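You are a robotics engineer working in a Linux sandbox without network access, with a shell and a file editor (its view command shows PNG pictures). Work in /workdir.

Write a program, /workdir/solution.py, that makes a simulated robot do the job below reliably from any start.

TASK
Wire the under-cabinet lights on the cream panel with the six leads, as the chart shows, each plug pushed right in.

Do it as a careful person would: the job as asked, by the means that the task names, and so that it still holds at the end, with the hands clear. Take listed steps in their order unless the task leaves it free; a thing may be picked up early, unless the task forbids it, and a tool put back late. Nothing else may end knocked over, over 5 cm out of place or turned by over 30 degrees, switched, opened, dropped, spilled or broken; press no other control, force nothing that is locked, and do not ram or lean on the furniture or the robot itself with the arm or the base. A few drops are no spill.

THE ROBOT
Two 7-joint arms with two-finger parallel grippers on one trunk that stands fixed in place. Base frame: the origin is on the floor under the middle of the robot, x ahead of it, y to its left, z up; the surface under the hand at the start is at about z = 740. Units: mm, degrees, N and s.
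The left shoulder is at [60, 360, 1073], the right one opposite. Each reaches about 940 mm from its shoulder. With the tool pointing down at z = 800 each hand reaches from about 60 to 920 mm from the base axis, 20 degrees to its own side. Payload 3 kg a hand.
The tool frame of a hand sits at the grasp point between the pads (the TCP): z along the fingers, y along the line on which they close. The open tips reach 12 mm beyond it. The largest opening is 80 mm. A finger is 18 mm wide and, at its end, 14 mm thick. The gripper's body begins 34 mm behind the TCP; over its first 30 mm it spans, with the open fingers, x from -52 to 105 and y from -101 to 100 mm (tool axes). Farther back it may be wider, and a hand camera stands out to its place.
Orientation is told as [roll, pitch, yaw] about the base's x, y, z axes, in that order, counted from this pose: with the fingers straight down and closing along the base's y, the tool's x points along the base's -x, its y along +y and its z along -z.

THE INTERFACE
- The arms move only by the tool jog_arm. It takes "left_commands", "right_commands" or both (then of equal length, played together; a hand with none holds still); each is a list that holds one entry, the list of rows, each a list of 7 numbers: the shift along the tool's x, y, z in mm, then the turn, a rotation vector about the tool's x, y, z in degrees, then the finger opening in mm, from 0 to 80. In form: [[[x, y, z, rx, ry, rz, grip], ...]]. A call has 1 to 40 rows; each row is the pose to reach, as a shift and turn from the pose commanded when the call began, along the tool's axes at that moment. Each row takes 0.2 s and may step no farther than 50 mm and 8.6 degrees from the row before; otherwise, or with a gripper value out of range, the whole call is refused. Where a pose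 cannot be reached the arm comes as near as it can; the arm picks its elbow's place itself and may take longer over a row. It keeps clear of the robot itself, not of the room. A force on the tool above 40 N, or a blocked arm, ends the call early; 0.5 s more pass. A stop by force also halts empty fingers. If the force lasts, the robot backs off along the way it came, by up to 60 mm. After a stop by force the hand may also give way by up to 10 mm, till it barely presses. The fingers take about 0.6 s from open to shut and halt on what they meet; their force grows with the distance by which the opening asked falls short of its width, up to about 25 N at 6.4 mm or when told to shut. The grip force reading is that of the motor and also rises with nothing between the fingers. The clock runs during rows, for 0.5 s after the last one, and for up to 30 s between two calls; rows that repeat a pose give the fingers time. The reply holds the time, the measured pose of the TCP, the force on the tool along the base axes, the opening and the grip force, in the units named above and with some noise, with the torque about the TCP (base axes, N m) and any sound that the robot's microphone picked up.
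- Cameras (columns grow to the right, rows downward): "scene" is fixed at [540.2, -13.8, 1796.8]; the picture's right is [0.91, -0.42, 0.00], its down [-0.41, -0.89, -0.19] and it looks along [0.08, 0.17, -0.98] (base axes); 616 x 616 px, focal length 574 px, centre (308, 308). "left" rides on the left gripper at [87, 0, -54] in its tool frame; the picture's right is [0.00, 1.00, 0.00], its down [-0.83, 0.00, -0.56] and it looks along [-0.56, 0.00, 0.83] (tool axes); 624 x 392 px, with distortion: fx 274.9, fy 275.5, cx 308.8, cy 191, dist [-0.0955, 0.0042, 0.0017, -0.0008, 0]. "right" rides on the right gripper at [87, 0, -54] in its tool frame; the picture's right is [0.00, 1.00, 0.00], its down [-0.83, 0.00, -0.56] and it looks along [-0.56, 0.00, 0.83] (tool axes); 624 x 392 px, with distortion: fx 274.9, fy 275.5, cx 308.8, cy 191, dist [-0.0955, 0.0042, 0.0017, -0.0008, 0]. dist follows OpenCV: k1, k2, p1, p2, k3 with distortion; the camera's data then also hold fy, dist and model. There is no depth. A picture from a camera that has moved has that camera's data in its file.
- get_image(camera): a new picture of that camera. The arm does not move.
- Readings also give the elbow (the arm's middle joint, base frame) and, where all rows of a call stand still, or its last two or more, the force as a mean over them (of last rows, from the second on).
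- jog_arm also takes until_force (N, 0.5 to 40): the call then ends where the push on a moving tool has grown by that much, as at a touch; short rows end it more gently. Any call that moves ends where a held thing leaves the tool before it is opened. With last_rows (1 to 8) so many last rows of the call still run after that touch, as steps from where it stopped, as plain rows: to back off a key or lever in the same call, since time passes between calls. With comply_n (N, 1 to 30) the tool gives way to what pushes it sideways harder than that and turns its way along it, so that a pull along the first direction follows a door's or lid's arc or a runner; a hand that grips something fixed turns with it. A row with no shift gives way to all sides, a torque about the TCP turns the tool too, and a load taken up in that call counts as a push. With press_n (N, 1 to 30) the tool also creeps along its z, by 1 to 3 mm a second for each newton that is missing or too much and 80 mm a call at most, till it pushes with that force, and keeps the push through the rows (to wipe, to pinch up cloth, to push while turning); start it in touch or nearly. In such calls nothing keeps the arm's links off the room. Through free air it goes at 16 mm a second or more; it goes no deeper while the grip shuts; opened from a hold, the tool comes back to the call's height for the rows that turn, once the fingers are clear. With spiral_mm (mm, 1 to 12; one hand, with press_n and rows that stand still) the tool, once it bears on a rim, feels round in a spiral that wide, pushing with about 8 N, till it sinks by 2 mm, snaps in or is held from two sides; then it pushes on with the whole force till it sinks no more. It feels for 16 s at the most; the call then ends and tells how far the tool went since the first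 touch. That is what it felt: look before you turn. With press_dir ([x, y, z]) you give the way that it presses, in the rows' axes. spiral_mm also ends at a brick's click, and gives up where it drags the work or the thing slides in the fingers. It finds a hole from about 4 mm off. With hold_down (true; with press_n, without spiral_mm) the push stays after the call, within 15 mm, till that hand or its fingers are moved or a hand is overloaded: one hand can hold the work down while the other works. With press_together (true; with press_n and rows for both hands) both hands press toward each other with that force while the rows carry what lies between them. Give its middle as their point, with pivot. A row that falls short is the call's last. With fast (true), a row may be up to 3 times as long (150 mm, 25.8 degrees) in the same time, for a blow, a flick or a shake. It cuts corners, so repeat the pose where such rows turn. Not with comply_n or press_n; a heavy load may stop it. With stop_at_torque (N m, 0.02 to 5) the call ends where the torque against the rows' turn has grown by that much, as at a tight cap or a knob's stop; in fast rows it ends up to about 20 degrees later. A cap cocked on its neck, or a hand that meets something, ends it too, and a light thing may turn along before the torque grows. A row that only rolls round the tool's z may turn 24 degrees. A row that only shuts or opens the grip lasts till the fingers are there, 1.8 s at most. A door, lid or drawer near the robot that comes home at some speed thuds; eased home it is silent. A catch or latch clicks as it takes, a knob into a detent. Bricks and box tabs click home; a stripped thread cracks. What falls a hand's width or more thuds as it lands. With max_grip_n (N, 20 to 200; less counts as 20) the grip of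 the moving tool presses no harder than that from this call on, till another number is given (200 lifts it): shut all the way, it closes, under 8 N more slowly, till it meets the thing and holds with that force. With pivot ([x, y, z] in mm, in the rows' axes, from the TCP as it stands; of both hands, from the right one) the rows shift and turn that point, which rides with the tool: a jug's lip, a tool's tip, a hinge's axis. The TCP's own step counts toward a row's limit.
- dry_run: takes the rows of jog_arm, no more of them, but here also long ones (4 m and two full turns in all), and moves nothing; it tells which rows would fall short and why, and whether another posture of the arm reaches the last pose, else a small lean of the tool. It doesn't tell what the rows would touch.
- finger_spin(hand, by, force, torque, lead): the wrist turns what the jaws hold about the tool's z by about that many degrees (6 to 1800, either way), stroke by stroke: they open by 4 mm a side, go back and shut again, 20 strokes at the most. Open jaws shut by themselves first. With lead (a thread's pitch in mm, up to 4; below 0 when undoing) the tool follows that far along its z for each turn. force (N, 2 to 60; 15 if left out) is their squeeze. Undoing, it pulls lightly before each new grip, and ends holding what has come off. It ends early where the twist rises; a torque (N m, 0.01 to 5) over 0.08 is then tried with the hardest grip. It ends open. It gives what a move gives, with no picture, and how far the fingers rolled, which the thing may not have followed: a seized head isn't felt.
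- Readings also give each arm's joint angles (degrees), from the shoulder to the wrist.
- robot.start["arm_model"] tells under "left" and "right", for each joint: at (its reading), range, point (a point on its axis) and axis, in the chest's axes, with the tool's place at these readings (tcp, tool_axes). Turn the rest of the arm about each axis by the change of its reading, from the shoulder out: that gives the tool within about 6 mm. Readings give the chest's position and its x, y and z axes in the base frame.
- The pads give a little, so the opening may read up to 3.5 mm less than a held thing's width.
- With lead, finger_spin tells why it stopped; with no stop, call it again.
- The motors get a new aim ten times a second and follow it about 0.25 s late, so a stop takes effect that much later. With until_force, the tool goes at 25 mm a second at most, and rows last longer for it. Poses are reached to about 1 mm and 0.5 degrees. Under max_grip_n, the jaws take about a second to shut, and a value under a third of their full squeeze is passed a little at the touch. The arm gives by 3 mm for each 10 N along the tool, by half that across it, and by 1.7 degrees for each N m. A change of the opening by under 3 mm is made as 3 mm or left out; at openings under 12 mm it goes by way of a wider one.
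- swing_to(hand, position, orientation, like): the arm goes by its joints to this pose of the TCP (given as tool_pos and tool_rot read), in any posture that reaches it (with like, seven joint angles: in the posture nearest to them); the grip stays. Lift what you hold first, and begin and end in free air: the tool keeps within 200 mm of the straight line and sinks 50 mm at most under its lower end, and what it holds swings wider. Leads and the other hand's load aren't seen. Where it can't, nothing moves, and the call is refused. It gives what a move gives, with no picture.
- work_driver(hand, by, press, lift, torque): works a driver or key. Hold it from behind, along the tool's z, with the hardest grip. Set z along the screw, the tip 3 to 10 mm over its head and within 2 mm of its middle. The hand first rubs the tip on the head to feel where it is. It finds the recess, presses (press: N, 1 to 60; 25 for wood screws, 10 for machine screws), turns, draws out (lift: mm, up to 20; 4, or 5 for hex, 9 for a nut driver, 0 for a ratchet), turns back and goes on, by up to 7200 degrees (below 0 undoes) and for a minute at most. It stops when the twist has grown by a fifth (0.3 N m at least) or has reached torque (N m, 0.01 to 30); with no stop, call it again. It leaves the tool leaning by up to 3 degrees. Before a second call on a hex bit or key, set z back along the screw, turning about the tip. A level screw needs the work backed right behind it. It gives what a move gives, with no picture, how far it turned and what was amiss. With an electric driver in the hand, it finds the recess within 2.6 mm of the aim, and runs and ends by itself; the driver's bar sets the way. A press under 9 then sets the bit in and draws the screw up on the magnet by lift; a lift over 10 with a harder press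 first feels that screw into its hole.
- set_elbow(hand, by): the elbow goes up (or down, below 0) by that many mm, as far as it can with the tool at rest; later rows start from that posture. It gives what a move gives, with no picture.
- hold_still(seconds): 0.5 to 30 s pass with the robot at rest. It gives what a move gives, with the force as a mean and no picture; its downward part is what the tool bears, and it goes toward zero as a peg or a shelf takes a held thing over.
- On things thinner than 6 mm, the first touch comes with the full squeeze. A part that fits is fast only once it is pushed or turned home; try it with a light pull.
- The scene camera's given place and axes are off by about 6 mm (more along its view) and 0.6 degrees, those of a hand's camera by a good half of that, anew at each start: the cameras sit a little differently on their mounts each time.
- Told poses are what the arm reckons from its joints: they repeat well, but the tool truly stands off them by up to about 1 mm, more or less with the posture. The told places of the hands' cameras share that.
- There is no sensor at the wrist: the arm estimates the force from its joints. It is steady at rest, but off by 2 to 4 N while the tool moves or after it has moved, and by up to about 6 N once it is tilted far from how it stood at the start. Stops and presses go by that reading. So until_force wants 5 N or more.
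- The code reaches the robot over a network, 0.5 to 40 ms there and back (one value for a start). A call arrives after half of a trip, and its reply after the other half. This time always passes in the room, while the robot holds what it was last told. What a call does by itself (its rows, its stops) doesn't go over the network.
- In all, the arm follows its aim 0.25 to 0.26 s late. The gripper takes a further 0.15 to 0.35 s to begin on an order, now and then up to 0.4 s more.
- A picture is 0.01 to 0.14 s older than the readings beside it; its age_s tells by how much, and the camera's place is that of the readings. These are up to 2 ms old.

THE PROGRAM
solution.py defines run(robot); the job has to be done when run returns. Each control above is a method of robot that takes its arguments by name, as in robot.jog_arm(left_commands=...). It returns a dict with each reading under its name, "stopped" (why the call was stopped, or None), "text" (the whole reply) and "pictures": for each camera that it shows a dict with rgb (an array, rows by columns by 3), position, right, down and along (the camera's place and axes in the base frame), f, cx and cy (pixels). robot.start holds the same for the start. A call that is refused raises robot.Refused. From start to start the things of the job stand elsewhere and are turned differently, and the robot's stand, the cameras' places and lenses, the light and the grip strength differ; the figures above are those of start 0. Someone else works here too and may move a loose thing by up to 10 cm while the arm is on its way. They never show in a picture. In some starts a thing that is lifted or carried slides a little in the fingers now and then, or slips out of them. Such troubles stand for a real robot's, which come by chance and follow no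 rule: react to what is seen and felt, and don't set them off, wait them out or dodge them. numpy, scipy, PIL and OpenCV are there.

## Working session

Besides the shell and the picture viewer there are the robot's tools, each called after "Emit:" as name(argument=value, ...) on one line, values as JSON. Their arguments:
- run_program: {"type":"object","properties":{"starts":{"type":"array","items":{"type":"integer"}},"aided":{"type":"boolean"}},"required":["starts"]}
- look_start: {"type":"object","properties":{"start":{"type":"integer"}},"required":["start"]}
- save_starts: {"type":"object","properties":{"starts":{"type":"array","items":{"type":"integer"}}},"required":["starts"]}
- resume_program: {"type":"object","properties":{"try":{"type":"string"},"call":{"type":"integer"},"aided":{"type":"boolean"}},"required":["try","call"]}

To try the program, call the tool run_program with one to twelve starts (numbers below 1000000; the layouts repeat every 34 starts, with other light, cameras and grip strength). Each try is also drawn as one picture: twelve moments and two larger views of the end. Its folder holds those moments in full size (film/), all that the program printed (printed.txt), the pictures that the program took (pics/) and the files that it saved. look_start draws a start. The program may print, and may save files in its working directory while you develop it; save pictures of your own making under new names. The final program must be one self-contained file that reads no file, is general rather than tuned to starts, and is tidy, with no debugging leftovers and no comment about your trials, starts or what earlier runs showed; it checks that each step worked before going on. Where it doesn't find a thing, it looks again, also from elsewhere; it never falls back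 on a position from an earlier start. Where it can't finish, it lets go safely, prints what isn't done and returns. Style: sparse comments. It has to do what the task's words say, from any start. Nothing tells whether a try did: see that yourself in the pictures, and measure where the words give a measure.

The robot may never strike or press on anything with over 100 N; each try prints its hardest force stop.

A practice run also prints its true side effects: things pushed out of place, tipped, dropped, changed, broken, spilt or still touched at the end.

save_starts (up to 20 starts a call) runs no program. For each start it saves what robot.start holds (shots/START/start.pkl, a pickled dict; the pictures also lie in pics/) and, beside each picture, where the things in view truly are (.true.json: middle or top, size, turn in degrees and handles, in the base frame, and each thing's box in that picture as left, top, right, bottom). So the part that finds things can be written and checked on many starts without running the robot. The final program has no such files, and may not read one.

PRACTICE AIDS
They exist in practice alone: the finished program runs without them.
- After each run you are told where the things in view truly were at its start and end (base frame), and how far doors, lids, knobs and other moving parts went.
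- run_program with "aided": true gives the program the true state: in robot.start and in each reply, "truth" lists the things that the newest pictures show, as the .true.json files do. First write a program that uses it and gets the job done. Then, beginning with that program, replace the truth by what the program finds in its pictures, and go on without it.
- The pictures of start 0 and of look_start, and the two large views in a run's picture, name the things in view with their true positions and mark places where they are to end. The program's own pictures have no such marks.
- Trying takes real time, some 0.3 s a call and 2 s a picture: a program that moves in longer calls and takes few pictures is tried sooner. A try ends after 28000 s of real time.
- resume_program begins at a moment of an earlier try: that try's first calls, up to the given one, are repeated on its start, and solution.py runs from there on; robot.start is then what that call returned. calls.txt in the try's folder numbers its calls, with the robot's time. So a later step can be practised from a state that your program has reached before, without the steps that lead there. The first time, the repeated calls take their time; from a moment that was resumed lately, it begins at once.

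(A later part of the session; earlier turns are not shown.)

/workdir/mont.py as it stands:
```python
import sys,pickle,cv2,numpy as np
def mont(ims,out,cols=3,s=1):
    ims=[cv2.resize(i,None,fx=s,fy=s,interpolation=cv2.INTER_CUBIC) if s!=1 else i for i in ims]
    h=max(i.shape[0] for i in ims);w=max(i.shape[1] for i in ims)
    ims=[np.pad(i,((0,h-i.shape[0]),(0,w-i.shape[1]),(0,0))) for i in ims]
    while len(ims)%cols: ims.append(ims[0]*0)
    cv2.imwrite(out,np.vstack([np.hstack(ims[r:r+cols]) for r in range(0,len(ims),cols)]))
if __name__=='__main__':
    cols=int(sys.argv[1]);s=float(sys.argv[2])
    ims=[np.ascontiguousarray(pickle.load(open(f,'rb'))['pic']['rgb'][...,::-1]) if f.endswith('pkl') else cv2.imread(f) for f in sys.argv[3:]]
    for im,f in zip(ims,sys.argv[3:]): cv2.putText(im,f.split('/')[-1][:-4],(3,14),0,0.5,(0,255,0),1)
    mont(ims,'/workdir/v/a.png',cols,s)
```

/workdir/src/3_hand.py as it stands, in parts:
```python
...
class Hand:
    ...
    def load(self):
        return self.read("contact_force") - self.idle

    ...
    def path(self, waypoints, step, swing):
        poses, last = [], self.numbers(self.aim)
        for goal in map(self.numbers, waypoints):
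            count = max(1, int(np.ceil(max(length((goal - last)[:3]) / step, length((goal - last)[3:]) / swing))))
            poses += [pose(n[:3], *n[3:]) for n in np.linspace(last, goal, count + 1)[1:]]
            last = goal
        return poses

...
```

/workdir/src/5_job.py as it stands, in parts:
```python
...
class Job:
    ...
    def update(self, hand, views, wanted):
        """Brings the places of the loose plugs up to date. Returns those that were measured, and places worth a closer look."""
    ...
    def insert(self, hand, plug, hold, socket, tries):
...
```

```bash
cd /workdir && sed -n 261,500p src/5_job.py; cat wrap.py
```

```text
        hold = squeezed(hand.tool, plug.frame)
        self.held, self.way_back = plug, [tool.shifted(70 * UP), tool]
        hand.go(hand.aim.shifted(40 * UP), step=15, rest=1)
        return hold

    def put_down(self, hand, tool):
        hand.go(tool.shifted(30 * UP), step=20, rest=1)
        hand.move(tool, step=3, rest=1, until_force=9)
        hand.move(grip=hand.read("opening") + 12, rest=1)
        self.held = None

    def move_plug(self, hand, plug, lift, frame):
        self.pick(hand, plug, lift)
        hand.go(lift.tool(frame).shifted(35 * UP), step=25)
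        self.put_down(hand, lift.tool(frame))
        plug.frame, plug.laid = frame, (*plug.laid, frame.origin)
        hand.rise(self.level(140))

    def drag(self, hand, plug, obstacles):
        """Slides a plug that the fingers cannot get around toward a free place, under their shut tips."""
        top = np.array([*plug.frame.origin[:2], self.level(BOARD) + TIP[2] + 2 * BODY[1 if is_flat(plug.frame) else 2]])
        tools = [pose(top, yaw=bearing(top - hand.shoulder) + angle) for angle in (0, -45, 45, -90, 90)]
        cost, tool = min(((self.pose_cost(hand, tool, 0, obstacles), tool) for tool in tools), key=first)
        places = [place for place in self.free_places(plug) if length(place[1].origin - plug.frame.origin) > 35]
        if cost == np.inf or not places:
            raise Trouble("no room to take the plug")
        way = 40 * unit((min(places, key=first)[1].origin - top) * [1, 1, 0])
        hand.go(tool.shifted(120 * UP), tool.shifted(15 * UP), step=25, grip=0, rest=2)
        if not hand.move(tool.shifted(-7 * UP), step=1.5, rest=1, until_force=6):
            hand.move(rest=2, press_n=7)
            hand.move(hand.aim.shifted(way), step=4, rest=1, press_n=7)
            hand.aim, plug.frame = hand.tool, plug.frame.shifted(way)
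        hand.rise(self.level(140))

    def check_hold(self, hand, plug, hold):
        """Looks at the plug between the pads; returns its frame in the tool's, as the camera sees it."""
        slack = [3, 1, 1, 0.1, 3, 1] if abs(hold.axes[1, 1]) > 0.7 else [3, 1, 1, 0.1, 1, 3]
        frame, quality = fit_plug([hand.look()], hand.tool @ hold, plug.colour, slack)
        seen = hand.tool.inverse() @ frame
        slid = hold.local(seen.origin)[0]
        if quality < 0.35 or abs(slid) > 5 or seen.axes[:, 0] @ hold.axes[:, 0] < 0.985:
            raise Trouble("the plug has shifted between the fingers")
        return hold.shifted(slid * hold.axes[:, 0] + np.clip(seen.origin * [0, 1, 0], -1.2, 1.2))

    def sight(self, hand, seat):
        """Comes down toward the socket and measures the panel anew, for it has some play."""
        views = []
        for height in (75, 40):
            if not hand.go(seat.shifted(height * UP), step=20, rest=2):
                raise Trouble("the socket is out of reach")
            views.append(hand.look())
        self.panel = fit_panel(views, self.panel, hand.mount, (11, 6, 3), [5, 5, 0.5, 0.3], np.full(6, 1e-3))[0]

    def push(self, hand, seat, limit, until_snap=False):
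        """Pushes ever harder up to the limit, and gives way sideways, since a side load wedges the plug."""
        across = seat.axes[:, 1]
        along = np.cross(across, UP)
        for _ in range(12):
            force, off = hand.read("contact_force"), hand.tool.origin - seat.origin
            if force[2] > limit or (until_snap and "snap" in hand.heard) or length(force) > 35 or off[2] < -4 or length(off[:2]) > 9:
                break
            side = across * (hand.load @ across) + along * (hand.load @ along - np.clip(hand.load @ along, -3, 3))
            hand.move(hand.aim.shifted(0.25 * side + PUSH * np.clip((37 - length(force)) / 5, 1.2, 4)), step=1.5, rest=1)
        return "snap" in hand.heard

    def push_home(self, hand, seat, lean, nose):
        """Feels for the hole and pushes the plug in, rocking it where it jams; tells whether it snapped in."""
        def height():
            return hand.tool.origin[2] - seat.origin[2]

        hand.go(seat.shifted((nose + 8) * UP), step=12, rest=2)
        hand.heard = ""
        hand.move(seat.shifted(-3 * UP), step=1.5, until_force=7)
        if height() > 5:
            hand.jog([hand.aim] * 5, press_n=15, spiral_mm=4, press_dir=(-UP @ hand.aim.axes).tolist())
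            hand.aim = hand.tool
            if not hand.reply["stopped"]:
                hand.ease()
        found, tilt_axis = hand.tool.origin, heading(lean + 90)
        drift = (found - seat.origin) @ heading(lean)
        back = -np.sign(drift) or -1
        for shift in (back * np.clip(abs(drift) - 2.5, 0, 5), 4 * back, -4 * back, 7 * back):
            place = found + shift * heading(lean) + UP * (hand.tool.origin[2] - found[2] - 4 * (abs(shift) > 3))
            hand.move(Frame(place, turn(tilt_axis * min(0.8 * shift, 0.2 * shift)) @ seat.axes), step=2, swing=1.5, rest=1)
            if self.push(hand, seat, 31 if height() < 7 else 20, until_snap=True) or not -3 < height() < 7:
                break
        hand.move(hand.tool)
        return "snap" in hand.heard

    def press(self, hand, seat, socket):
        """Presses on the standing plug's shoulders, astride its cord; tells whether it is right in."""
        shoulder = socket_at(self.panel, socket) + 2 * BODY[0] * UP
        across = seat.axes[:, 1]
        shoulder += across * ((hand.tool.origin - shoulder) @ across)
        home = Frame(shoulder - seat.axes @ TIP, seat.axes)
        hand.move(hand.tool, grip=hand.read("opening") + 11, rest=1)
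        hand.go(home.shifted(7.5 * UP), step=5, swing=2, rest=1)
        hand.go(home.shifted(6.5 * UP), grip=8, rest=2)
        hand.move(home.shifted(-5 * UP), step=1.5, rest=1, until_force=8)
        for rock in (0, 3, -3, 6, -6):
            if rock:
                hand.move(Frame(hand.tool.origin + rock / 2 * unit(np.cross(across, UP)), turn(across * rock) @ seat.axes), step=2, swing=2)
            snapped = self.push(hand, home, 29)
            height = hand.tool.origin[2] - home.origin[2]
            if height < (1.8 if snapped else -3):
                break
        hand.move(hand.tool.shifted(3 * UP), step=3, rest=1)
        hand.move(grip=22, rest=1)
        return snapped and height < 1.8

    def insert(self, hand, plug, hold, socket, tries):
        hold = self.check_hold(hand, plug, hold)
        cost, lean = self.best_lean(hand, plug, hold, socket, self.obstacles(plug))
        if cost == np.inf:
            raise Trouble("no room to insert the plug as it is held")
        hover = seated(hold, socket_at(self.panel, socket), lean).shifted(75 * UP)
        stage = Frame(self.panel.place([-125, *self.panel.local(hover.origin)[1:]]), hover.axes)
        hand.go(hand.aim.shifted(30 * UP), stage, step=25)
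        self.way_back.insert(0, stage)
        self.sight(hand, hover.shifted(-75 * UP))
        self.trail(plug.mate, hover.origin)
        # A miss toward the lean puts the load under the pads, where it does not cock the plug.
        seat = seated(hold, socket_at(self.panel, socket) + BIAS[tries % len(BIAS)] * heading(lean), lean)
        if not self.push_home(hand, seat, lean, NOSE[plug.colour]):
            hand.ease()
            slipped = hand.tool.origin[2] < seat.origin[2] - 1
            if not (slipped and tries > 1) and hand.move(hand.aim.shifted(25 * UP), step=1.5, until_force=12):
                raise Trouble("the plug did not go in")
        plug.socket, plug.frame, self.held = socket, hand.tool @ hold, None
        if not self.press(hand, seat, socket):
            self.jammed.add(socket)
        hand.go(hand.aim.nudged([0, 0, -35, 0, 0, 0]), step=15)
        hand.rise(self.level(170))

    def trail(self, plug, point):
        """Expects a loose plug to have followed its mate toward the point."""
        pull = (plug.frame.origin - point) * [1, 1, 0]
        if not plug.socket and length(pull) > SPAN:
            plug.frame = plug.frame.shifted(pull * (SPAN / length(pull) - 1))

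    def let_go(self, hand):
        """Lays a held plug back where it was taken, opens the fingers and lifts the hand."""
        with suppress(Trouble):
            if self.held and hand.read("opening") > 5:
                *way, tool = self.way_back
                if len(way) > 1:
                    hand.go(hand.at_height(way[0].origin[2]), *way, step=20)
                self.put_down(hand, tool)
        if self.held:
            self.held.frame = Frame([*hand.tool.origin[:2], self.held.frame.origin[2]], self.held.frame.axes)
            self.held = None
        hand.move(grip=max(hand.grip, OPEN), rest=1)
        with suppress(Trouble):
            hand.rise(TABLE_Z + 180)

    def choose(self, socket):
        """The free end of the lead from the partner socket, else the left end of the unused lead nearest the panel."""
        for plug in self.plugs:
            if plug.socket == PARTNER[socket]:
                return plug.mate
        unused = [p for p in self.plugs if p.colour == COLOUR[socket] and not p.socket and not p.mate.socket]
        if not unused:
            raise Trouble(f"no {COLOUR[socket]} lead was found")
        plug = max(unused, key=lambda p: self.panel.local((p.frame.origin + p.mate.frame.origin) / 2)[0])
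        return max(plug, plug.mate, key=lambda p: self.panel.local(p.frame.origin)[1])

    def attempt(self, socket, tries):
        """Plugs the socket, or lays its plug where that can be done."""
        hand, plug = self.right if socket.endswith("PUCK") else self.left, self.choose(socket)
        mover = self.locate(hand, plug)
        obstacles = self.obstacles(plug)
        grasps = self.socket_grasps(hand, plug, socket, obstacles)
        cost, grasp = self.best_grasp(hand, plug.frame, grasps, obstacles) if mover is hand else (np.inf, None)
        stuck = tries % 3 == 2
        if cost > 15 + 10 * tries or stuck:
            better, lift, frame = self.plan_move(hand, mover, plug, grasps, obstacles)
            if better + 5 < cost + 25 * stuck:
                return self.move_plug(mover, plug, lift, frame)
        if cost == np.inf:
            return self.drag(mover, plug, obstacles)
        self.insert(hand, plug, self.pick(hand, plug, grasp), socket, tries)

    def connect(self, socket):
        for tries in range(9):
            if socket in self.filled():
                return
            try:
                self.attempt(socket, tries)
            except (Trouble, self.robot.Refused) as trouble:
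                print(f"{socket}: {trouble}")
                self.let_go(self.active)
                self.vantage *= -1

    def filled(self):
        return {plug.socket for plug in self.plugs}

    def inspect(self):
        """Looks along the panel; a socket whose hole shows has lost its plug."""
        for hand, y in ((self.left, 190), (self.left, -20), (self.right, -210)):
            self.use(hand)
            hand.rise(self.level(200))
            hand.go(self.panel @ pose([-90, y, 200]), grip=80, rest=1)
            view = hand.look()
            for plug in self.plugs:
                if plug.socket and find_hole(view, self.panel, plug.socket, 5, 360) is not None:
                    plug.socket, plug.frame = None, resting(self.panel.place([-150, SOCKETS[plug.socket][1], 0]), 0, False, self.level(BOARD))

    def work(self):
        self.locate_panel()
        self.find_leads()
        for _ in range(2):
            for socket in ORDER:
                self.connect(socket)
            self.inspect()
            if self.filled() >= set(ORDER):
                break

    def finish(self):
        if self.active:
            self.let_go(self.active)
            with suppress(Trouble):
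                self.park(self.active)
        for socket in ORDER:
            if socket not in self.filled():
                print(f"Not done: {socket} has no plug.")
            elif socket in self.jammed:
                print(f"Not done: the plug in {socket} did not snap home.")


def run(robot):
    job = Job(robot)
    try:
        job.work()
    except Exception as trouble:
        print(f"Stopped: {trouble}")
    job.finish()


# ---- practice wrapper ----
import pickle, sys, time, traceback
np.set_printoptions(suppress=True, precision=1, linewidth=250)
_log = open("log.txt", "w"); _ev = []; _st = {"n": 0, "t": 0, "truth": {}, "t0": time.time()}
def LOG(*a):
    print(f"[{_st['n']} {_st['t']:.0f}s]", *a, file=_log, flush=True)
def _d(p):
    n = p.axes[:, 0]; side = unit(np.cross(UP, n) + 1e-9)
    return f"{p.origin} yaw {bearing(n):.1f} el {np.degrees(np.arcsin(np.clip(n[2],-1,1))):.1f} roll {np.degrees(np.arctan2(p.axes[:,1]@np.cross(n,side),p.axes[:,1]@side)):.1f}"
def _h(p):
    return f"{p.origin} ang {np.degrees(np.arctan2(p.axes[0,0],p.axes[2,0])):.1f}"
class _Proxy:
    def __init__(s, r):
        s.r = r; s.start = r.start; s.Refused = r.Refused; s.last = r.start
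    def __getattr__(s, name):
        def call(**kw):
            out = getattr(s.r, name)(**kw); _st["n"] += 1
            if name == "get_image":
                pic = out["pictures"][kw["camera"]]; pic["n"] = _st["n"]
                _ev.append(("pic", _st["n"], kw["camera"], {k: v for k, v in s.last.items() if k not in ("pictures", "text", "truth", "arm_model")}, out.get("truth")))
                LOG("PIC", kw["camera"])
            elif name == "dry_run":
                LOG("DRY", {k: v for k, v in out.items() if k != "pictures"})
            else:
                s.last = out; _st["t"] = out["time_s"]
                h = kw.get("hand") or ("left" if "left_commands" in kw else "right")
                rows = kw.get(h + "_commands", [[]])[0]
                LOG("  ", name[:3], h[0], len(rows), {k: v for k, v in kw.items() if "comm" not in k and k != "press_dir"} or "", out[h + "_tool_pos"], out[h + "_tool_rot"], "F", out[h + "_contact_force"], "o", out[h + "_opening"],
                    "q", np.round(out[h + "_joint angles"]).astype(int).tolist(), (out["stopped"] or "")[:90], out.get("heard", ""), out.get(f"the {h} tool went since the first touch", ""))
            return out
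        return call
def _trace(owner, name, show):
    f = owner[name] if isinstance(owner, dict) else getattr(owner, name)
    def g(*a, **k):
        t = time.process_time(); out = f(*a, **k)
        LOG(name, show(a, out), f"({time.process_time()-t:.1f})")
        return out
    owner.__setitem__(name, g) if isinstance(owner, dict) else setattr(owner, name, g)
_vi = View.__init__
def _view(s, picture, *a):
    _vi(s, picture, *a); s.n = picture.get("n", 0)
View.__init__ = _view
def _fp(a, o):
    _ev.append(("fit", [v.n for v in a[0]], a[2], (a[1].origin, a[1].axes), (o[0].origin, o[0].axes), o[1]))
    return f"{[v.n for v in a[0]]} {a[2]} {_d(o[0])} q {o[1]:.2f}"
def _pp(a, o):
    _ev.append(("panel", [v.n for v in a[0]], (o[0].origin.copy(), o[0].axes), o[1]))
    return f"{o[0].origin} {bearing(o[0].axes[:,0]):.2f} {np.round(o[1],2).tolist()} {len(o[2])} {o[2] if len(o[2])<8 else ''}"
def _ch(a, o):
    _ev.append(("hold", _st["n"], a[2].colour, (a[3].origin, a[3].axes)))
    return f"{_h(a[3])} -> {a[3].local(o.origin)}"
_trace(globals(), "fit_plug", _fp)
_trace(globals(), "fit_panel", _pp)
_trace(Job, "check_hold", _ch)
_trace(Job, "refine", lambda a, o: f"{a[2]} {_d(o[0])} q {o[1]:.2f}")
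_trace(Job, "locate", lambda a, o: f"{o.side} {_d(a[2].frame)}")
_trace(Job, "plan_move", lambda a, o: f"{o[0]:.1f} {_d(o[2]) if o[1] else None} {o[1]}")
_trace(Job, "push_home", lambda a, o: f"{o} off {a[1].tool.origin - a[2].origin}")
_trace(Job, "drag", lambda a, o: _d(a[2].frame))
_pu = Job.push
def _push(s, hand, seat, limit, until_snap=False):
    o = _pu(s, hand, seat, limit, until_snap)
    if not until_snap: LOG("HEIGHT", hand.tool.origin - seat.origin, hand.read("contact_force"), hand.read("opening"), hand.heard)
    return o
Job.push = _push
_trace(Job, "press", lambda a, o: o)
_trace(Job, "inspect", lambda a, o: set(ORDER) - a[0].filled())
_trace(Job, "find_leads", lambda a, o: " | ".join(f"{p.colour} {p.frame.origin[:2]}" for p in a[0].plugs))
_bg = Job.best_grasp
def _best(s, hand, frame, grasps, obstacles, **k):
    o = _bg(s, hand, frame, grasps, obstacles, **k)
    if sys._getframe(1).f_code.co_name == "attempt": LOG("PLAN", f"{o[0]:.1f}", o[1], "seat", [round(float(g[0]), 1) for g in grasps[:1]])
    return o
Job.best_grasp = _best
_ins = Job.insert
def _insert(s, hand, plug, hold, socket, bias):
    _st["miss"] = np.zeros(3)
    if STRESS and not _st.get(socket):
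        _st[socket] = 1; _st["miss"] = np.array([_rng.uniform(-4.5, 4), _rng.uniform(-2.5, 2.5), 0]); LOG("MISS", _st["miss"])
    cost, lean = s.best_lean(hand, plug, hold, socket, s.obstacles(plug))
    LOG("INSERT", socket, "lean", round(lean), round(cost, 1)); n0 = _st["n"]
    try: _ins(s, hand, plug, hold, socket, bias)
    except Trouble: hand.look(); raise
    off = plug.frame.place([13, 0, 0]) - socket_at(s.panel, socket)
    LOG("DONE", socket, "lean/side/z", np.array([off @ heading(lean), off @ heading(lean + 90), off[2]]), f"real {time.time()-_st['t0']:.0f}")
    _ev.append(("done", n0, _st["n"], socket, (hold.origin, hold.axes)))
    if SCENES: s.robot.get_image(camera="scene")
Job.insert = _insert
DROPS = 3; _drops = None
_si = Job.sight
def _sight(s, hand, seat):
    _st["k"] = _st.get("k", 0) + 1
    if _st["k"] in _drops:
        f = _rng.uniform(0.3, 1.2); goal = seat.shifted(75 * UP)
        hand.go(Frame(hand.aim.origin + min(f, 1) * (goal.origin - hand.aim.origin) - UP * max(0, f - 1) * 200, goal.axes), step=20)
        hand.move(grip=30, rest=1); hand.move(grip=0, rest=3); LOG("DROP", f"{f:.2f}", hand.tool.origin)
        s.robot.get_image(camera="scene")
        raise Trouble("dropped")
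    return _si(s, hand, seat)
Job.sight = _sight
SCENES = False; STRESS = False; _rng = None
_ph = Job.push_home
def _push_home(s, hand, seat, lean, nose):
    return _ph(s, hand, seat.shifted(_st["miss"] @ np.array([heading(lean), heading(lean + 90), UP])), lean, nose)
Job.push_home = _push_home
_con = Job.connect
def _connect(s, socket):
    LOG("==== CONNECT", socket); _st["lost"] = 0; _con(s, socket)
    if socket not in s.filled(): print("FAILED", socket); raise KeyboardInterrupt
Job.connect = _connect
_wk = Job.work
def _work(s):
    try: _wk(s)
    except Exception: LOG(traceback.format_exc()); raise
Job.work = _work
_ti = Trouble.__init__
def _trouble(s, m):
    _ti(s, m); LOG("TROUBLE", m); _st["lost"] = _st.get("lost", 0) + ("not found" in m)
    if DROPS and _st["lost"] > 2: print("FAILED: lost"); raise KeyboardInterrupt
Trouble.__init__ = _trouble
_run = run
def run(robot):
    global _rng, _drops; _rng = np.random.default_rng(int(robot.start["pictures"]["scene"]["rgb"].sum()))
    _drops = set(_rng.choice(np.arange(1, 14), DROPS, replace=False))
    try:
        _run(_Proxy(robot))
    except KeyboardInterrupt: pass
    except Exception:
        LOG(traceback.format_exc()); print(traceback.format_exc()[-600:])
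    pickle.dump(_ev, open("ev.pkl", "wb"))
```

```bash
cd /workdir && ls runs/034_start117/ runs/034_start117/film; cat lg.sh pm.py; awk -F'[][ ]' '$2>=105 && $2<=152' runs/034_start117/log.txt | grep -v "fit_plug" | cut -c1-230
```

```text
runs/034_start117/:
calls.txt
ev.pkl
film
film.png
log.txt
pics
printed.txt
solution.py

runs/034_start117/film:
00_0s.png
01_27s.png
02_53s.png
03_78s.png
04_103s.png
05_129s.png
06_173s.png
07_215s.png
08_260s.png
09_324s.png
10_405s.png
11_461s.png
# sh lg.sh run [from to]  : brief log, or full log between two calls
if [ -n "$2" ]; then awk -v a=$2 -v b=$3 '{n=substr($1,2)+0; if(n>=a&&n<=b) print}' runs/$1/log.txt | grep -v "fit_plug\|PLAN\|PIC" | sed 's/stopped in row/STOP/; s/ (left hand)//; s/ (right hand)//; s/ q \[[^]]*\]//; s/  */ /g' | cut -c1-${W:-170}
else grep "^\[" runs/$1/log.txt | grep -v "   jog\|PIC\|fit_plug\|refine\|   swi\|check_hold\|push_home True\|fit_panel\|CONNECT\|find_leads" | awk '/PLAN/{if(p)next;p=1;print;next}{p=0;print}' | sed 's/Grasp(angle=//; s/, flip=False)//; s/ el -*0.0 roll -*0.0//; s/  */ /g' | cut -c1-150; fi
"""python3 pm.py run cols scale n1 n2 ... : montage of pictures by call number"""
import sys,re,glob,cv2,os
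from mont import mont
def pics(run):
    ns=[int(l[1:].split()[0]) for l in open(f'{run}/log.txt') if '] PIC ' in l]
    fs=sorted([f for f in glob.glob(f'{run}/pics/*.png')],key=lambda f:int(os.path.basename(f).split('_')[0]))
    fs=fs[len(fs)-len(ns):]
    return dict(zip(ns,fs))
if __name__=='__main__':
    run='runs/'+sys.argv[1]; m=pics(run); ims=[]
    ns=sys.argv[4:]
    if ns==['scene']: ns=[n for n in m if 'scene' in m[n]]
    for n in ns:
        im=cv2.imread(m[int(n)]); cv2.putText(im,str(n),(3,14),0,0.5,(0,255,0),1); ims.append(im)
    mont(ims,'v/a.png',int(sys.argv[2]),float(sys.argv[3]))
[105 169s]    jog l 9  [813.6, 56.1, 820.8] [0.8, -41.2, -90.3] F [-1.6, -1.2, -3.8] o 8.8 q [-7, 73, 40, 59, 4, 47, -87]   
[106 170s]    jog l 2  [814.4, 56.0, 821.3] [0.8, -41.2, -90.3] F [-0.1, 0.3, -3.6] o 21.8 q [-6, 73, 40, 59, 4, 48, -87]   
[106 170s] press True (0.0)
[107 171s]    jog l 3  [813.2, 78.5, 847.1] [1.0, -41.2, -90.3] F [-0.3, 1.2, -1.4] o 21.8 q [-10, 69, 41, 64, 4, 47, -87]   
[108 172s]    jog l 3  [813.5, 79.1, 948.8] [0.9, -41.1, -90.2] F [-3.4, 0.1, -3.3] o 21.8 q [-12, 60, 43, 66, 5, 53, -83]   
[108 172s] DONE SPLITTER B lean/side/z [2.6 2.3 0.8] real 277
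[108 172s] ==== CONNECT BRASS PUCK
[109 173s]    jog l 1  [813.6, 79.4, 970.1] [1.0, -41.2, -90.2] F [-2.5, 0.6, -2.6] o 21.8 q [-12, 58, 43, 66, 6, 55, -82]   
[110 178s]    jog l 15  [430.7, 428.7, 998.1] [-0.3, 0.0, 0.0] F [-0.7, 0.0, -2.1] o 21.8 q [-40, -28, 30, 155, 18, 51, -24]   
[111 180s]    swi r 0 {'hand': 'right', 'position': [620.0, -200.0, 1000.0], 'orientation': [0, 0, 0], 'like': [15.935936245916782, 8.911618138162014, 0.0, 125.0, 0.0, 55.0, 15.935936245916782]} [620.2, -201.1, 1000.0] [0.0, 0.0, 
[112 182s]    jog r 4  [662.0, -207.5, 931.2] [-0.1, -7.0, 18.3] F [0.8, -1.3, 0.5] o 29.4 q [15, 19, 0, 117, 1, 37, -5]   
[113 182s] PIC right
[114 183s]    jog r 4  [688.0, -104.0, 911.3] [0.1, 6.0, 18.4] F [0.7, -0.9, 0.1] o 29.4 q [21, 36, 2, 90, 0, 60, 4]   
[115 183s] PIC right
[115 183s] refine white [ 664.2 -151.8  754.3] yaw -138.4 el 0.0 roll -0.0 q 1.15 (0.1)
[115 183s] refine white [ 666.3 -152.2  746.4] yaw -137.6 el 5.3 roll 104.6 q 0.49 (0.0)
[115 183s] refine white [ 684.8 -213.2  754.3] yaw -117.9 el 0.0 roll -0.0 q 0.98 (0.1)
[115 183s] refine white [ 685.1 -213.2  754.1] yaw -117.8 el -1.2 roll 114.6 q 0.96 (0.1)
[115 183s] locate right [ 664.2 -151.8  754.3] yaw -138.4 el 0.0 roll -0.0 (0.5)
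[115 183s] PLAN 35.9 Grasp(angle=50, back=24, skew=0, flip=False) seat [0.9]
[115 183s] plan_move 18.8 [ 614.2 -104.1  754.3] yaw -154.0 el 0.0 roll -0.0 Grasp(angle=90, back=15, skew=0, flip=False) (0.3)
[116 186s]    jog r 7  [666.5, -150.8, 807.8] [0.0, -0.1, 41.3] F [0.0, -0.3, -0.2] o 29.4 q [15, 38, 4, 106, -4, 37, -20]   
[117 186s] PIC right
[117 186s] refine white [ 664.1 -151.7  754.3] yaw -138.3 el 0.0 roll -0.0 q 1.15 (0.1)
[118 188s]    jog r 4  [666.2, -150.8, 777.3] [-0.1, 0.3, 41.8] F [0.3, -0.5, 1.0] o 22.6 q [15, 41, 4, 105, -5, 34, -20]   
[119 189s]    jog r 5 {'until_force': 10} [665.1, -150.5, 762.1] [0.0, -0.2, 41.8] F [-0.6, -0.7, 1.6] o 22.6 q [15, 43, 4, 104, -5, 32, -20]   
[120 190s]    jog r 2  [665.1, -150.5, 762.1] [0.0, -0.2, 41.8] F [-0.7, -0.7, 1.5] o 11.4 q [15, 43, 4, 104, -5, 32, -20]   
[121 192s]    jog r 4  [664.7, -150.3, 802.2] [0.0, -0.2, 41.8] F [0.9, -0.8, -0.4] o 11.4 q [15, 38, 4, 106, -5, 36, -20]   
[122 193s]    jog r 3  [616.5, -103.9, 796.8] [-0.1, 0.0, 25.8] F [0.5, -0.2, 0.5] o 11.4 q [23, 35, 2, 112, -2, 32, 0]   
[123 194s]    jog r 2  [615.2, -102.5, 792.7] [-0.1, 0.0, 25.9] F [0.4, -0.4, 0.7] o 11.4 q [23, 36, 2, 112, -2, 32, 0]   
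[124 197s]    jog r 12 {'until_force': 9} [616.2, -103.5, 762.4] [-0.1, 0.0, 25.9] F [1.0, 0.4, 1.5] o 11.4 q [23, 40, 2, 111, -2, 29, 0]   
[125 198s]    jog r 2  [616.2, -103.5, 762.3] [-0.1, 0.1, 26.4] F [0.5, 0.4, 1.7] o 23.4 q [23, 40, 2, 111, -2, 29, 0]   
[126 199s]    jog r 4  [615.8, -103.9, 919.0] [-0.1, 0.0, 26.4] F [0.7, 0.0, 0.4] o 23.4 q [22, 22, 3, 113, -2, 46, -1]   
[127 200s]    jog r 3  [600.3, -160.4, 931.5] [0.4, -7.2, 24.4] F [-0.2, 1.1, 0.1] o 30.2 q [18, 13, 2, 127, 1, 34, -5]   
[128 200s] PIC right
[129 202s]    jog r 4  [613.3, -54.2, 911.2] [-0.2, 6.2, 24.8] F [0.0, -0.5, 0.4] o 30.2 q [25, 28, 4, 102, -2, 56, 6]   
[130 202s] PIC right
[130 202s] refine white [ 614.7 -104.6  754.3] yaw -153.6 el 0.0 roll -0.0 q 1.27 (0.1)
[130 202s] refine white [ 616.2 -105.1  751.1] yaw -151.3 el -1.3 roll 102.8 q 0.36 (0.1)
[130 202s] locate right [ 614.7 -104.6  754.3] yaw -153.6 el 0.0 roll -0.0 (0.4)
[130 202s] PLAN 7.8 Grasp(angle=45, back=21, skew=0, flip=False) seat [0.9]
[131 204s]    jog r 9  [621.9, -101.8, 809.5] [0.0, 45.1, 26.6] F [0.3, 1.4, 0.9] o 30.2 q [24, 67, 3, 50, -3, 108, 0]   
[132 204s] PIC right
[132 204s] refine white [ 614.3 -104.8  754.3] yaw -153.9 el 0.0 roll -0.0 q 1.22 (0.1)
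[133 206s]    jog r 3  [621.5, -100.8, 780.1] [0.1, 44.9, 26.1] F [1.0, 0.5, 1.9] o 23.4 q [24, 71, 3, 48, -3, 106, 0]   
[134 207s]    jog r 5 {'until_force': 10} [621.7, -100.8, 765.1] [0.1, 44.9, 26.1] F [1.0, 0.2, 2.7] o 23.4 q [24, 73, 3, 46, -3, 106, 0]   
[135 209s]    jog r 2  [621.7, -100.7, 765.1] [0.1, 44.9, 26.1] F [1.1, 0.3, 2.9] o 11.2 q [24, 73, 3, 46, -3, 106, 0]   
[136 210s]    jog r 4  [621.6, -100.7, 805.1] [0.1, 44.9, 26.1] F [0.9, 1.0, 0.3] o 11.2 q [24, 68, 3, 50, -3, 108, 0]   
[136 210s] INSERT BRASS PUCK lean 270 0.4
[137 210s] PIC right
[137 210s] check_hold [-1.6 -0.  13.7] ang 45.1 -> [ 0.5  0.2 -0. ] (0.1)
[138 214s]    jog r 18  [689.7, -66.4, 876.9] [-0.3, -45.1, 89.6] F [-0.8, -0.3, 0.1] o 11.2 q [-25, 51, 50, 104, 15, 29, -93]   
[139 215s]    jog r 3  [732.9, -67.2, 875.5] [0.3, -45.4, 89.7] F [-1.8, 0.7, -0.4] o 11.2 q [-21, 56, 47, 92, 13, 36, -92]   
[140 217s]    jog r 2  [732.6, -66.6, 876.4] [0.3, -45.4, 89.7] F [-1.4, 0.6, -0.5] o 30.2 q [-21, 56, 47, 92, 13, 36, -92]  thud 
[141 218s]    jog r 4  [732.6, -66.6, 876.4] [0.3, -45.4, 89.7] F [-1.4, 0.8, -0.7] o 0.0 q [-21, 56, 47, 92, 13, 36, -92]   
[141 218s] DROP 0.35 [732.6 -66.6 876.4]
[142 218s] PIC scene
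[142 218s] TROUBLE dropped
[143 218s] PIC right
[144 220s]    jog r 2  [732.6, -66.6, 876.3] [0.3, -45.4, 89.7] F [-1.5, 0.6, -0.5] o 30.1 q [-21, 56, 47, 92, 13, 36, -92]   
[145 221s]    jog r 2  [732.0, -65.7, 919.9] [0.5, -45.3, 89.6] F [-0.9, 0.9, -2.0] o 30.1 q [-22, 51, 49, 93, 14, 38, -89]   
[146 222s]    jog r 2  [732.3, -66.4, 990.6] [0.4, -45.3, 89.6] F [-1.3, 0.6, -0.8] o 30.1 q [-24, 45, 51, 93, 15, 44, -86]   
[147 225s]    swi r 0 {'hand': 'right', 'position': [620.0, -200.0, 1000.0], 'orientation': [0, 0, 0], 'like': [15.935936245916782, 8.911618138162014, 0.0, 125.0, 0.0, 55.0, 15.935936245916782]} [619.7, -200.4, 999.1] [0.2, 0.0, 0
[148 227s]    jog r 6  [680.6, -39.8, 931.6] [-0.1, -7.0, 23.5] F [0.5, -0.4, 0.3] o 30.1 q [24, 31, 4, 97, -4, 45, 6]  thud 
[149 227s] PIC right
[150 228s]    jog r 4  [770.1, -99.6, 911.2] [0.1, 6.0, 23.7] F [0.3, -0.2, 1.0] o 30.1 q [18, 54, 3, 58, -3, 74, -2]   
[151 228s] PIC right
[151 228s] refine grey [614.4  95.  754.3] yaw -96.2 el 0.0 roll -0.0 q 0.91 (0.1)
[151 228s] refine grey [613.5  97.2 751.9] yaw -96.6 el -1.3 roll 72.2 q 0.08 (0.1)
[151 228s] refine red [562.6 100.3 754.3] yaw -94.5 el 0.0 roll -0.0 q 0.84 (0.1)
[151 228s] refine red [562.1 102.  753.4] yaw -97.7 el 1.4 roll 73.7 q 0.23 (0.1)
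[152 229s]    jog r 1  [769.9, -99.7, 920.8] [0.0, 5.9, 23.7] F [1.4, 0.0, 0.0] o 30.1 q [18, 53, 3, 58, -3, 75, -2]   
```

```bash
cd /workdir && python3 - <<'E'
import pickle,numpy as np
np.set_printoptions(suppress=True,precision=1,linewidth=200)
ev=pickle.load(open('runs/034_start117/ev.pkl','rb'))
for e in ev:
    if e[0]=='pic' and 100<e[1]<175 and e[4]:
        print(e[1],e[2],[(t.get('name',t.get('what'))[:14],np.array(t.get('middle',t.get('top'))).round(0).tolist(),t.get('turn')) for t in e[4]][:5])
E
cat runs/034_start117/printed.txt | head -20; python3 - <<'E'
import cv2,sys
sys.path.insert(0,'/workdir')
from mont import mont
ims=[cv2.imread('/workdir/runs/034_start117/film/'+f) for f in ('07_215s.png','08_260s.png')]
print(ims[0].shape)
mont(ims,'/workdir/v/a.png',2,1.0)
E
```

```text
BRASS PUCK: dropped
BLACK PUCK: the plug is out of reach
BLACK PUCK: the plug is out of reach
BLACK PUCK: dropped
BLACK PUCK: the fingers met something on the way down
BLACK PUCK: the fingers met something on the way down
FAILED BLACK PUCK
(400, 640, 3)AttributeError: 'NoneType' object has no attribute 'rint'

The above exception was the direct cause of the following exception:

Traceback (most recent call last):
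  File "<stdin>", line 6, in <module>
TypeError: loop of ufunc does not support argument 0 of type NoneType which has no callable rint method
```

View /workdir/v/a.png

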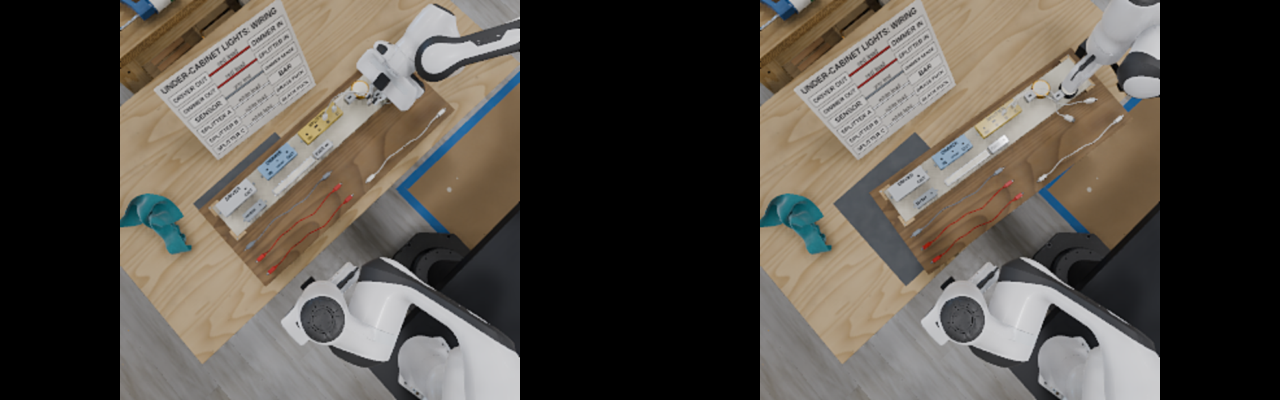

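```bash
cd /workdir && cat > jumps.py <<'E'
import pickle,glob,numpy as np,sys
np.set_printoptions(suppress=True,precision=0,linewidth=200)
for f in sorted(glob.glob('runs/*/ev.pkl')):
    try: ev=pickle.load(open(f,'rb'))
    except Exception: continue
    last={}
    for e in ev:
        if e[0]=='pic' and len(e)>4 and e[4]:
            cur={}
            for t in e[4]:
                p=t.get('middle') or t.get('middle_mm') or t.get('top')
                if p is None: continue
                cur[t['name']]=np.array(p,float)
            mv={k:cur[k]-last[k][0] for k in cur if k in last and np.linalg.norm((cur[k]-last[k][0])[:2])>12}
            if mv and '-v' in sys.argv: print(f,e[1],mv)
            last.update({k:(v,e[1]) for k,v in cur.items()})
E
python3 - <<'E'
import pickle
ev=pickle.load(open('/workdir/runs/034_start117/ev.pkl','rb'))
for e in ev:
    if e[0]=='pic' and e[1] in (143,149):
        print(e[1]); 
        for t in e[4][:4]: print('  ',t)
E
grep -v "fit_plug" runs/034_start116/log.txt | head -60 | cut -c1-200
```

```text
143
   {'name': 'red supply lead', 'centre': [569.0, 345.0, 749.0], 'corners': [[569.0, 490.0, 754.0], [569.0, 490.0, 754.0], [569.0, 200.0, 754.0], [569.0, 200.0, 754.0]], 'top_z': 754.0}
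   {'name': 'red supply plug', 'centre': [569.0, 511.0, 754.0], 'size': [16.0, 12.0, 44.0], 'yaw': -22.0, 'tilt': 90, 'foot_top_z': [746.0, 762.0]}
   {'name': 'red supply plug', 'centre': [569.0, 180.0, 754.0], 'size': [16.0, 12.0, 44.0], 'yaw': -131.0, 'tilt': 90, 'foot_top_z': [746.0, 762.0]}
   {'name': 'red supply lead', 'centre': [621.0, 345.0, 749.0], 'corners': [[621.0, 490.0, 754.0], [621.0, 490.0, 754.0], [621.0, 200.0, 754.0], [621.0, 200.0, 754.0]], 'top_z': 754.0}
149
   {'name': 'red supply lead', 'centre': [526.0, 268.0, 749.0], 'corners': [[540.0, 412.0, 754.0], [540.0, 412.0, 754.0], [511.0, 124.0, 754.0], [511.0, 124.0, 754.0]], 'top_z': 754.0}
   {'name': 'red supply plug', 'centre': [543.0, 433.0, 754.0], 'size': [16.0, 12.0, 44.0], 'yaw': -102.0, 'tilt': 90, 'foot_top_z': [746.0, 762.0]}
   {'name': 'red supply plug', 'centre': [508.0, 103.0, 754.0], 'size': [16.0, 12.0, 44.0], 'yaw': -8.0, 'tilt': 90, 'foot_top_z': [746.0, 762.0]}
   {'name': 'red supply lead', 'centre': [577.0, 263.0, 749.0], 'corners': [[592.0, 407.0, 754.0], [592.0, 407.0, 754.0], [562.0, 118.0, 754.0], [562.0, 118.0, 754.0]], 'top_z': 754.0}
[1 3s]    jog r 10  [429.7, -429.4, 999.6] [0.0, 0.0, 0.0] F [-0.4, 1.7, 0.6] o 80.0 q [13, -27, -25, 155, -14, 50, 0]   
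[2 6s]    swi l 0 {'hand': 'left', 'position': [620.0, 200.0, 1000.0], 'orientation': [0, 0, 0], 'like': [15.945395900922854, 8.915541591777355, 0.0, 125.0, 0.0, 55.0, 15.945395900922854]} [620.3, 200
[3 8s]    jog l 6  [773.7, 231.5, 893.6] [-0.1, 0.2, 0.0] F [0.6, -1.1, -1.0] o 80.0 q [13, 42, -3, 82, 3, 56, 9]   
[4 8s] PIC left
[5 12s]    jog l 15  [799.5, 380.6, 859.0] [-0.2, 34.7, 89.9] F [0.6, 1.0, -3.0] o 80.0 q [-7, 54, -3, 70, 40, 69, 62]   
[6 12s] PIC left
[7 16s]    jog l 17  [783.5, 265.3, 889.6] [0.4, -30.2, -0.2] F [0.7, 1.8, -2.8] o 80.0 q [14, 36, -7, 107, -6, 8, 14]   
[8 16s] PIC left
[9 20s]    jog l 16  [798.0, 111.5, 859.5] [0.2, 21.8, -89.9] F [1.9, 0.9, -2.4] o 80.0 q [23, 76, 2, 27, -22, 86, -63]   
[10 20s] PIC left
[11 21s]    jog l 10  [805.2, 110.1, 865.9] [-0.1, 7.7, -90.2] F [1.0, 0.1, -0.9] o 80.0 q [19, 87, 17, 6, -24, 90, -69]   
[12 21s] PIC left
[12 21s] fit_panel [814.1 134.2 775.5] -0.50 [4.42, -0.1, 4.86, -0.62, -0.3, 0.11] 20  (1.4)
[13 24s]    jog l 3  [804.8, 109.7, 970.4] [-0.1, 7.7, -90.2] F [3.3, 2.7, -1.9] o 80.0 q [18, 74, 16, 14, -23, 95, -68]   
[14 25s]    jog l 13  [797.4, 116.8, 971.2] [-0.5, 7.3, -88.0] F [-0.9, 2.7, -1.7] o 80.0 q [19, 78, 22, 6, -29, 99, -68]   
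[15 28s]    swi r 0 {'hand': 'right', 'position': [620.0, -200.0, 1000.0], 'orientation': [0, 0, 0], 'like': [15.945395900922854, 8.915541591777355, 0.0, 125.0, 0.0, 55.0, 15.945395900922854]} [619.9,
[16 29s]    jog r 8  [726.0, -45.4, 897.0] [0.2, -8.5, -0.5] F [1.1, 1.3, 1.0] o 80.0 q [26, 40, -1, 87, -5, 45, 29]   
[17 29s] PIC right
[18 31s]    jog r 12  [726.6, -45.0, 896.2] [0.2, -8.5, -1.0] F [0.2, 0.1, 0.8] o 80.0 q [26, 41, -1, 87, -5, 45, 30]   
[19 31s] PIC right
[20 34s]    jog r 14  [767.0, -64.9, 855.9] [0.1, -2.6, 89.6] F [-0.9, 1.1, 1.2] o 80.0 q [10, 56, 18, 67, -15, 58, -61]   
[21 34s] PIC right
[22 36s]    jog r 7  [781.9, -96.1, 884.9] [-0.1, -38.1, 89.8] F [-0.3, 1.1, 2.3] o 80.0 q [-14, 57, 40, 79, 7, 45, -86]   
[23 36s] PIC right
[23 36s] fit_panel [816.  135.7 779.3] -0.05 [-0.18, 0.26, -1.13, -0.02, -0.24, 0.37] 14  (0.9)
[24 38s]    jog r 1  [781.7, -96.3, 919.8] [0.0, -38.1, 89.7] F [0.4, 0.9, 2.1] o 80.0 q [-15, 54, 41, 79, 8, 48, -85]   
[25 39s]    jog r 2  [781.9, -96.0, 990.0] [0.0, -38.0, 89.7] F [1.0, 1.9, 1.7] o 80.0 q [-16, 49, 42, 78, 8, 53, -82]   
[26 42s]    swi r 0 {'hand': 'right', 'position': [620.0, -200.0, 1000.0], 'orientation': [0, 0, 0], 'like': [15.945395900922854, 8.915541591777355, 0.0, 125.0, 0.0, 55.0, 15.945395900922854]} [620.4,
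[27 43s]    jog r 5  [610.6, -83.4, 954.4] [0.1, 9.9, -0.2] F [-0.4, -0.8, 0.9] o 80.0 q [23, 24, 3, 102, 4, 63, 24]   
[28 43s] PIC right
[29 44s]    jog r 1  [610.6, -83.7, 969.9] [0.1, 9.8, -0.2] F [1.0, 0.6, 0.9] o 80.0 q [23, 22, 3, 102, 4, 65, 24]   
[30 46s]    jog r 10  [430.9, -431.3, 1000.9] [0.0, 0.2, 0.3] F [2.0, 1.4, 0.3] o 80.0 q [3, -25, -14, 155, -8, 50, -5]   
[31 47s]    jog l 14  [796.2, 118.5, 972.0] [-0.8, 7.7, -87.0] F [0.9, 2.3, -0.9] o 80.0 q [18, 78, 26, 7, -32, 100, -67]   
[32 47s] PIC left
[33 48s]    jog l 14  [795.8, 118.0, 971.8] [-0.7, 7.6, -86.0] F [1.3, 2.5, -1.0] o 80.0 q [18, 78, 31, 6, -37, 100, -65]   
[34 48s] PIC left
[35 49s]    jog l 13  [794.9, 118.8, 971.4] [-0.7, 7.7, -86.0] F [0.7, 1.7, -0.5] o 80.0 q [18, 78, 30, 6, -37, 100, -66]   
[36 51s]    swi r 0 {'hand': 'right', 'position': [620.0, -200.0, 1000.0], 'orientation': [0, 0, 0], 'like': [15.945395900922854, 8.915541591777355, 0.0, 125.0, 0.0, 55.0, 15.945395900922854]} [620.0,
[37 52s]    jog r 3  [565.8, -193.8, 954.2] [0.0, 9.8, -0.1] F [-0.5, -0.5, 0.7] o 80.0 q [16, 10, 2, 122, 3, 57, 16]   
[38 52s] PIC right
[39 53s]    jog r 1  [565.8, -194.2, 969.6] [0.0, 9.8, -0.1] F [0.5, -1.1, 0.8] o 80.0 q [16, 9, 2, 121, 3, 59, 16]   
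[40 54s]    jog r 7  [430.0, -429.9, 1000.1] [0.1, 0.0, 0.3] F [0.2, 0.4, 1.5] o 80.0 q [4, -25, -15, 155, -8, 50, -5]   
[41 55s]    jog l 14  [794.4, 120.8, 971.3] [-0.8, 7.8, -85.2] F [2.0, 0.8, -2.1] o 80.0 q [18, 79, 38, 6, -45, 101, -65]   
[42 55s] PIC left
[43 56s]    jog l 14  [794.0, 122.1, 971.4] [-0.9, 7.8, -84.1] F [2.2, 1.5, -1.6] o 80.0 q [18, 79, 40, 6, -46, 101, -64]   
[44 56s] PIC left
[44 56s] find_leads red [572.1 185.4] | red [624.1 185.4] | white [ 571.7 -250.6] | white [572.   81.4] | white [ 623.7 -250.6] | white [624.   81.4] | white [ 675.7 -250.7] | white [676.   81.3] (0.7
[44 56s] ==== CONNECT SPLITTER C
[45 57s]    jog l 10  [792.7, 121.0, 970.8] [-1.0, 7.8, -83.2] F [1.9, 1.1, -1.1] o 29.9 q [18, 79, 48, 5, -54, 102, -63]   
[46 57s] PIC left
[47 58s]    jog l 10  [790.8, 119.3, 968.0] [-1.2, 7.8, -79.9] F [-0.2, 2.1, -0.9] o 29.9 q [17, 80, 56, 6, -61, 102, -59]   
[48 58s] PIC left
[48 58s] refine white [619.6  79.6 750.5] yaw 89.7 el 0.0 roll -0.0 q 1.27 (0.1)
[48 58s] refine white [618.2  79.  749.8] yaw 88.1 el 1.1 roll 112.5 q 0.03 (0.1)
[48 58s] refine white [671.9  79.5 750.5] yaw 89.6 el 0.0 roll -0.0 q 1.20 (0.1)
[48 58s] refine white [669.1  76.1 745. ] yaw 85.2 el 11.9 roll 114.1 q 0.64 (0.0)
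[48 58s] refine grey [672.2 180.  750.5] yaw -90.2 el 0.0 roll -0.0 q 1.39 (0.1)
[48 58s] refine grey [671.2 180.3 744.8] yaw -90.0 el -3.6 roll 63.5 q 0.03 (0.0)
[48 58s] locate left [671.9  79.5 750.5] yaw 89.6 el 0.0 roll -0.0 (0.6)
[48 58s] PLAN 39.7 Grasp(angle=36, back=24, skew=0, flip=False) seat [16.4]
```

```bash
cd /workdir && cat > q4.py <<'E'
import re,glob,sys,numpy as np
for f in sorted(glob.glob('runs/'+sys.argv[1]+'*/log.txt')):
    out=[];cur='cal';res={}
    for l in open(f):
        if 'CONNECT' in l: cur=l.split('CONNECT')[1].strip()
        m=re.match(r'\[(\d+) \d+s\]\s+(jog|swi) (.) .* q \[([^\]]*)\]',l)
        if m:
            q=[int(x) for x in m[4].split(',')]
            if q[3]<int(sys.argv[2]): res.setdefault((cur,m[3]),[]).append((q[3],int(m[1])))
    print(f.split('/')[1],{k:min(v) for k,v in res.items()})
E
python3 q4.py 03[1-4] 36; grep -h "^\[\(9\|11\) " runs/033*/log.txt | grep jog | cut -c1-140
```

```text
031_start15 {}
031_start20 {}
031_start24 {('cal', 'l'): (24, 9)}
031_start25 {('cal', 'r'): (26, 20)}
031_start26 {}
031_start27 {('cal', 'r'): (27, 20)}
031_start28 {}
031_start29 {}
031_start30 {}
031_start31 {('cal', 'l'): (25, 9)}
031_start32 {('cal', 'l'): (27, 9)}
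031_start33 {}
032_start24 {}
033_start100 {('cal', 'l'): (30, 9)}
033_start101 {}
033_start102 {('cal', 'l'): (28, 9)}
033_start103 {}
033_start104 {}
033_start105 {('cal', 'l'): (25, 9)}
033_start106 {('cal', 'r'): (28, 20)}
033_start107 {}
033_start108 {}
033_start109 {}
033_start110 {}
033_start111 {('cal', 'r'): (27, 20)}
034_start112 {('DIMMER OUT', 'l'): (22, 466)}
034_start113 {}
034_start114 {('SPLITTER A', 'l'): (31, 270)}
034_start115 {('DIMMER OUT', 'l'): (22, 374)}
034_start116 {('cal', 'l'): (6, 11), ('SPLITTER C', 'l'): (5, 45)}
034_start117 {('BLACK PUCK', 'r'): (27, 257)}
034_start118 {('cal', 'l'): (27, 9), ('BRASS PUCK', 'r'): (27, 154), ('BRASS PUCK', 'l'): (24, 217)}
034_start119 {('SPLITTER IN', 'l'): (24, 414)}
[9 18s]    jog l 16  [792.9, 106.8, 857.9] [0.0, 22.0, -88.9] F [0.3, 0.1, 0.5] o 80.1 q [24, 74, 0, 30, -20, 86, -62]   
[11 20s]    jog l 10  [810.4, 102.0, 889.8] [0.1, -37.9, -88.8] F [-1.5, 0.7, -0.4] o 80.1 q [-5, 58, 28, 68, 18, 51, -90]   
[9 18s]    jog l 16  [790.3, 109.5, 858.4] [-0.1, 22.0, -90.2] F [1.1, 2.1, 0.3] o 80.0 q [20, 69, 10, 40, -29, 82, -59]   
[11 21s]    jog l 10  [805.9, 105.9, 889.0] [-0.2, -37.9, -89.8] F [-0.2, 0.2, -1.1] o 80.0 q [-13, 62, 41, 70, 3, 50, -85]   
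[9 18s]    jog l 16  [805.8, 131.1, 864.6] [-0.1, 12.0, -71.5] F [-0.3, 1.9, -0.9] o 80.1 q [17, 75, 10, 28, -19, 86, -49]   
[11 20s]    jog l 9  [825.5, 97.8, 888.4] [0.0, -38.2, -89.0] F [0.9, 0.4, 1.4] o 80.1 q [-7, 64, 34, 61, 9, 54, -86]   
[9 18s]    jog l 16  [785.2, 108.5, 859.6] [-0.4, 21.9, -89.4] F [0.3, -1.3, 1.1] o 80.0 q [20, 67, 9, 43, -29, 82, -58]   
[11 21s]    jog l 10  [800.0, 104.0, 889.0] [0.1, -38.2, -89.2] F [-0.9, 0.9, 1.8] o 80.0 q [-14, 60, 41, 73, 4, 48, -85]   
[9 17s]    jog l 16  [797.1, 111.3, 862.9] [0.1, 15.6, -79.6] F [0.8, -1.4, -0.4] o 79.9 q [20, 76, 7, 25, -20, 88, -55]   
[11 19s]    jog l 9  [814.4, 89.5, 889.0] [-0.2, -37.9, -90.1] F [-1.7, 1.3, 3.0] o 79.9 q [-9, 63, 38, 64, 6, 52, -85]   
[9 20s]    jog l 16  [777.6, 169.0, 859.0] [-0.1, 22.1, -88.3] F [-0.8, 1.6, -1.0] o 80.0 q [14, 56, 10, 63, -30, 73, -56]   
[11 23s]    jog l 10  [793.0, 165.0, 889.3] [0.0, -37.9, -88.3] F [-1.9, -0.4, 1.4] o 80.0 q [-21, 57, 41, 80, 6, 48, -88]   
[9 19s]    jog l 16  [778.3, 119.6, 858.8] [0.1, 22.0, -90.2] F [-1.2, 0.4, -0.2] o 80.0 q [18, 61, 11, 54, -31, 77, -56]   
[11 22s]    jog l 10  [794.3, 115.5, 889.3] [0.2, -38.3, -89.9] F [1.0, 0.1, 0.4] o 80.0 q [-17, 59, 42, 76, 3, 48, -86]   
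[9 19s]    jog l 16  [778.8, 116.6, 857.7] [-0.2, 22.0, -90.3] F [0.0, 2.7, 0.4] o 80.1 q [18, 62, 11, 52, -30, 78, -57]   
[11 22s]    jog l 10  [794.6, 112.8, 889.7] [0.0, -37.8, -90.0] F [-2.0, -0.3, -0.3] o 80.1 q [-16, 59, 42, 75, 3, 48, -85]   
[9 18s]    jog l 16  [786.8, 105.9, 859.0] [-0.1, 22.0, -89.2] F [1.0, 2.2, -0.6] o 79.9 q [20, 68, 10, 41, -29, 83, -58]   
[11 21s]    jog l 10  [801.8, 101.1, 888.8] [0.0, -37.8, -89.3] F [0.0, 0.0, -2.0] o 79.9 q [-14, 61, 41, 72, 3, 49, -84]   
[9 17s]    jog l 16  [782.6, 104.7, 859.3] [0.0, 22.1, -90.1] F [-1.8, 2.2, -0.7] o 80.0 q [20, 66, 9, 46, -29, 80, -58]   
[11 20s]    jog l 10  [797.8, 100.0, 889.0] [-0.2, -38.0, -89.9] F [0.3, -0.2, 1.6] o 80.0 q [-14, 60, 41, 72, 4, 49, -85]   
[9 19s]    jog l 16  [798.7, 173.1, 858.2] [-0.1, 22.0, -90.2] F [-1.5, 0.4, 1.3] o 80.0 q [15, 61, 8, 54, -29, 75, -61]   
[11 22s]    jog l 10  [814.1, 168.5, 890.0] [0.2, -37.9, -89.9] F [-1.5, 2.6, 1.0] o 80.0 q [-18, 60, 39, 70, 6, 53, -90]   
```

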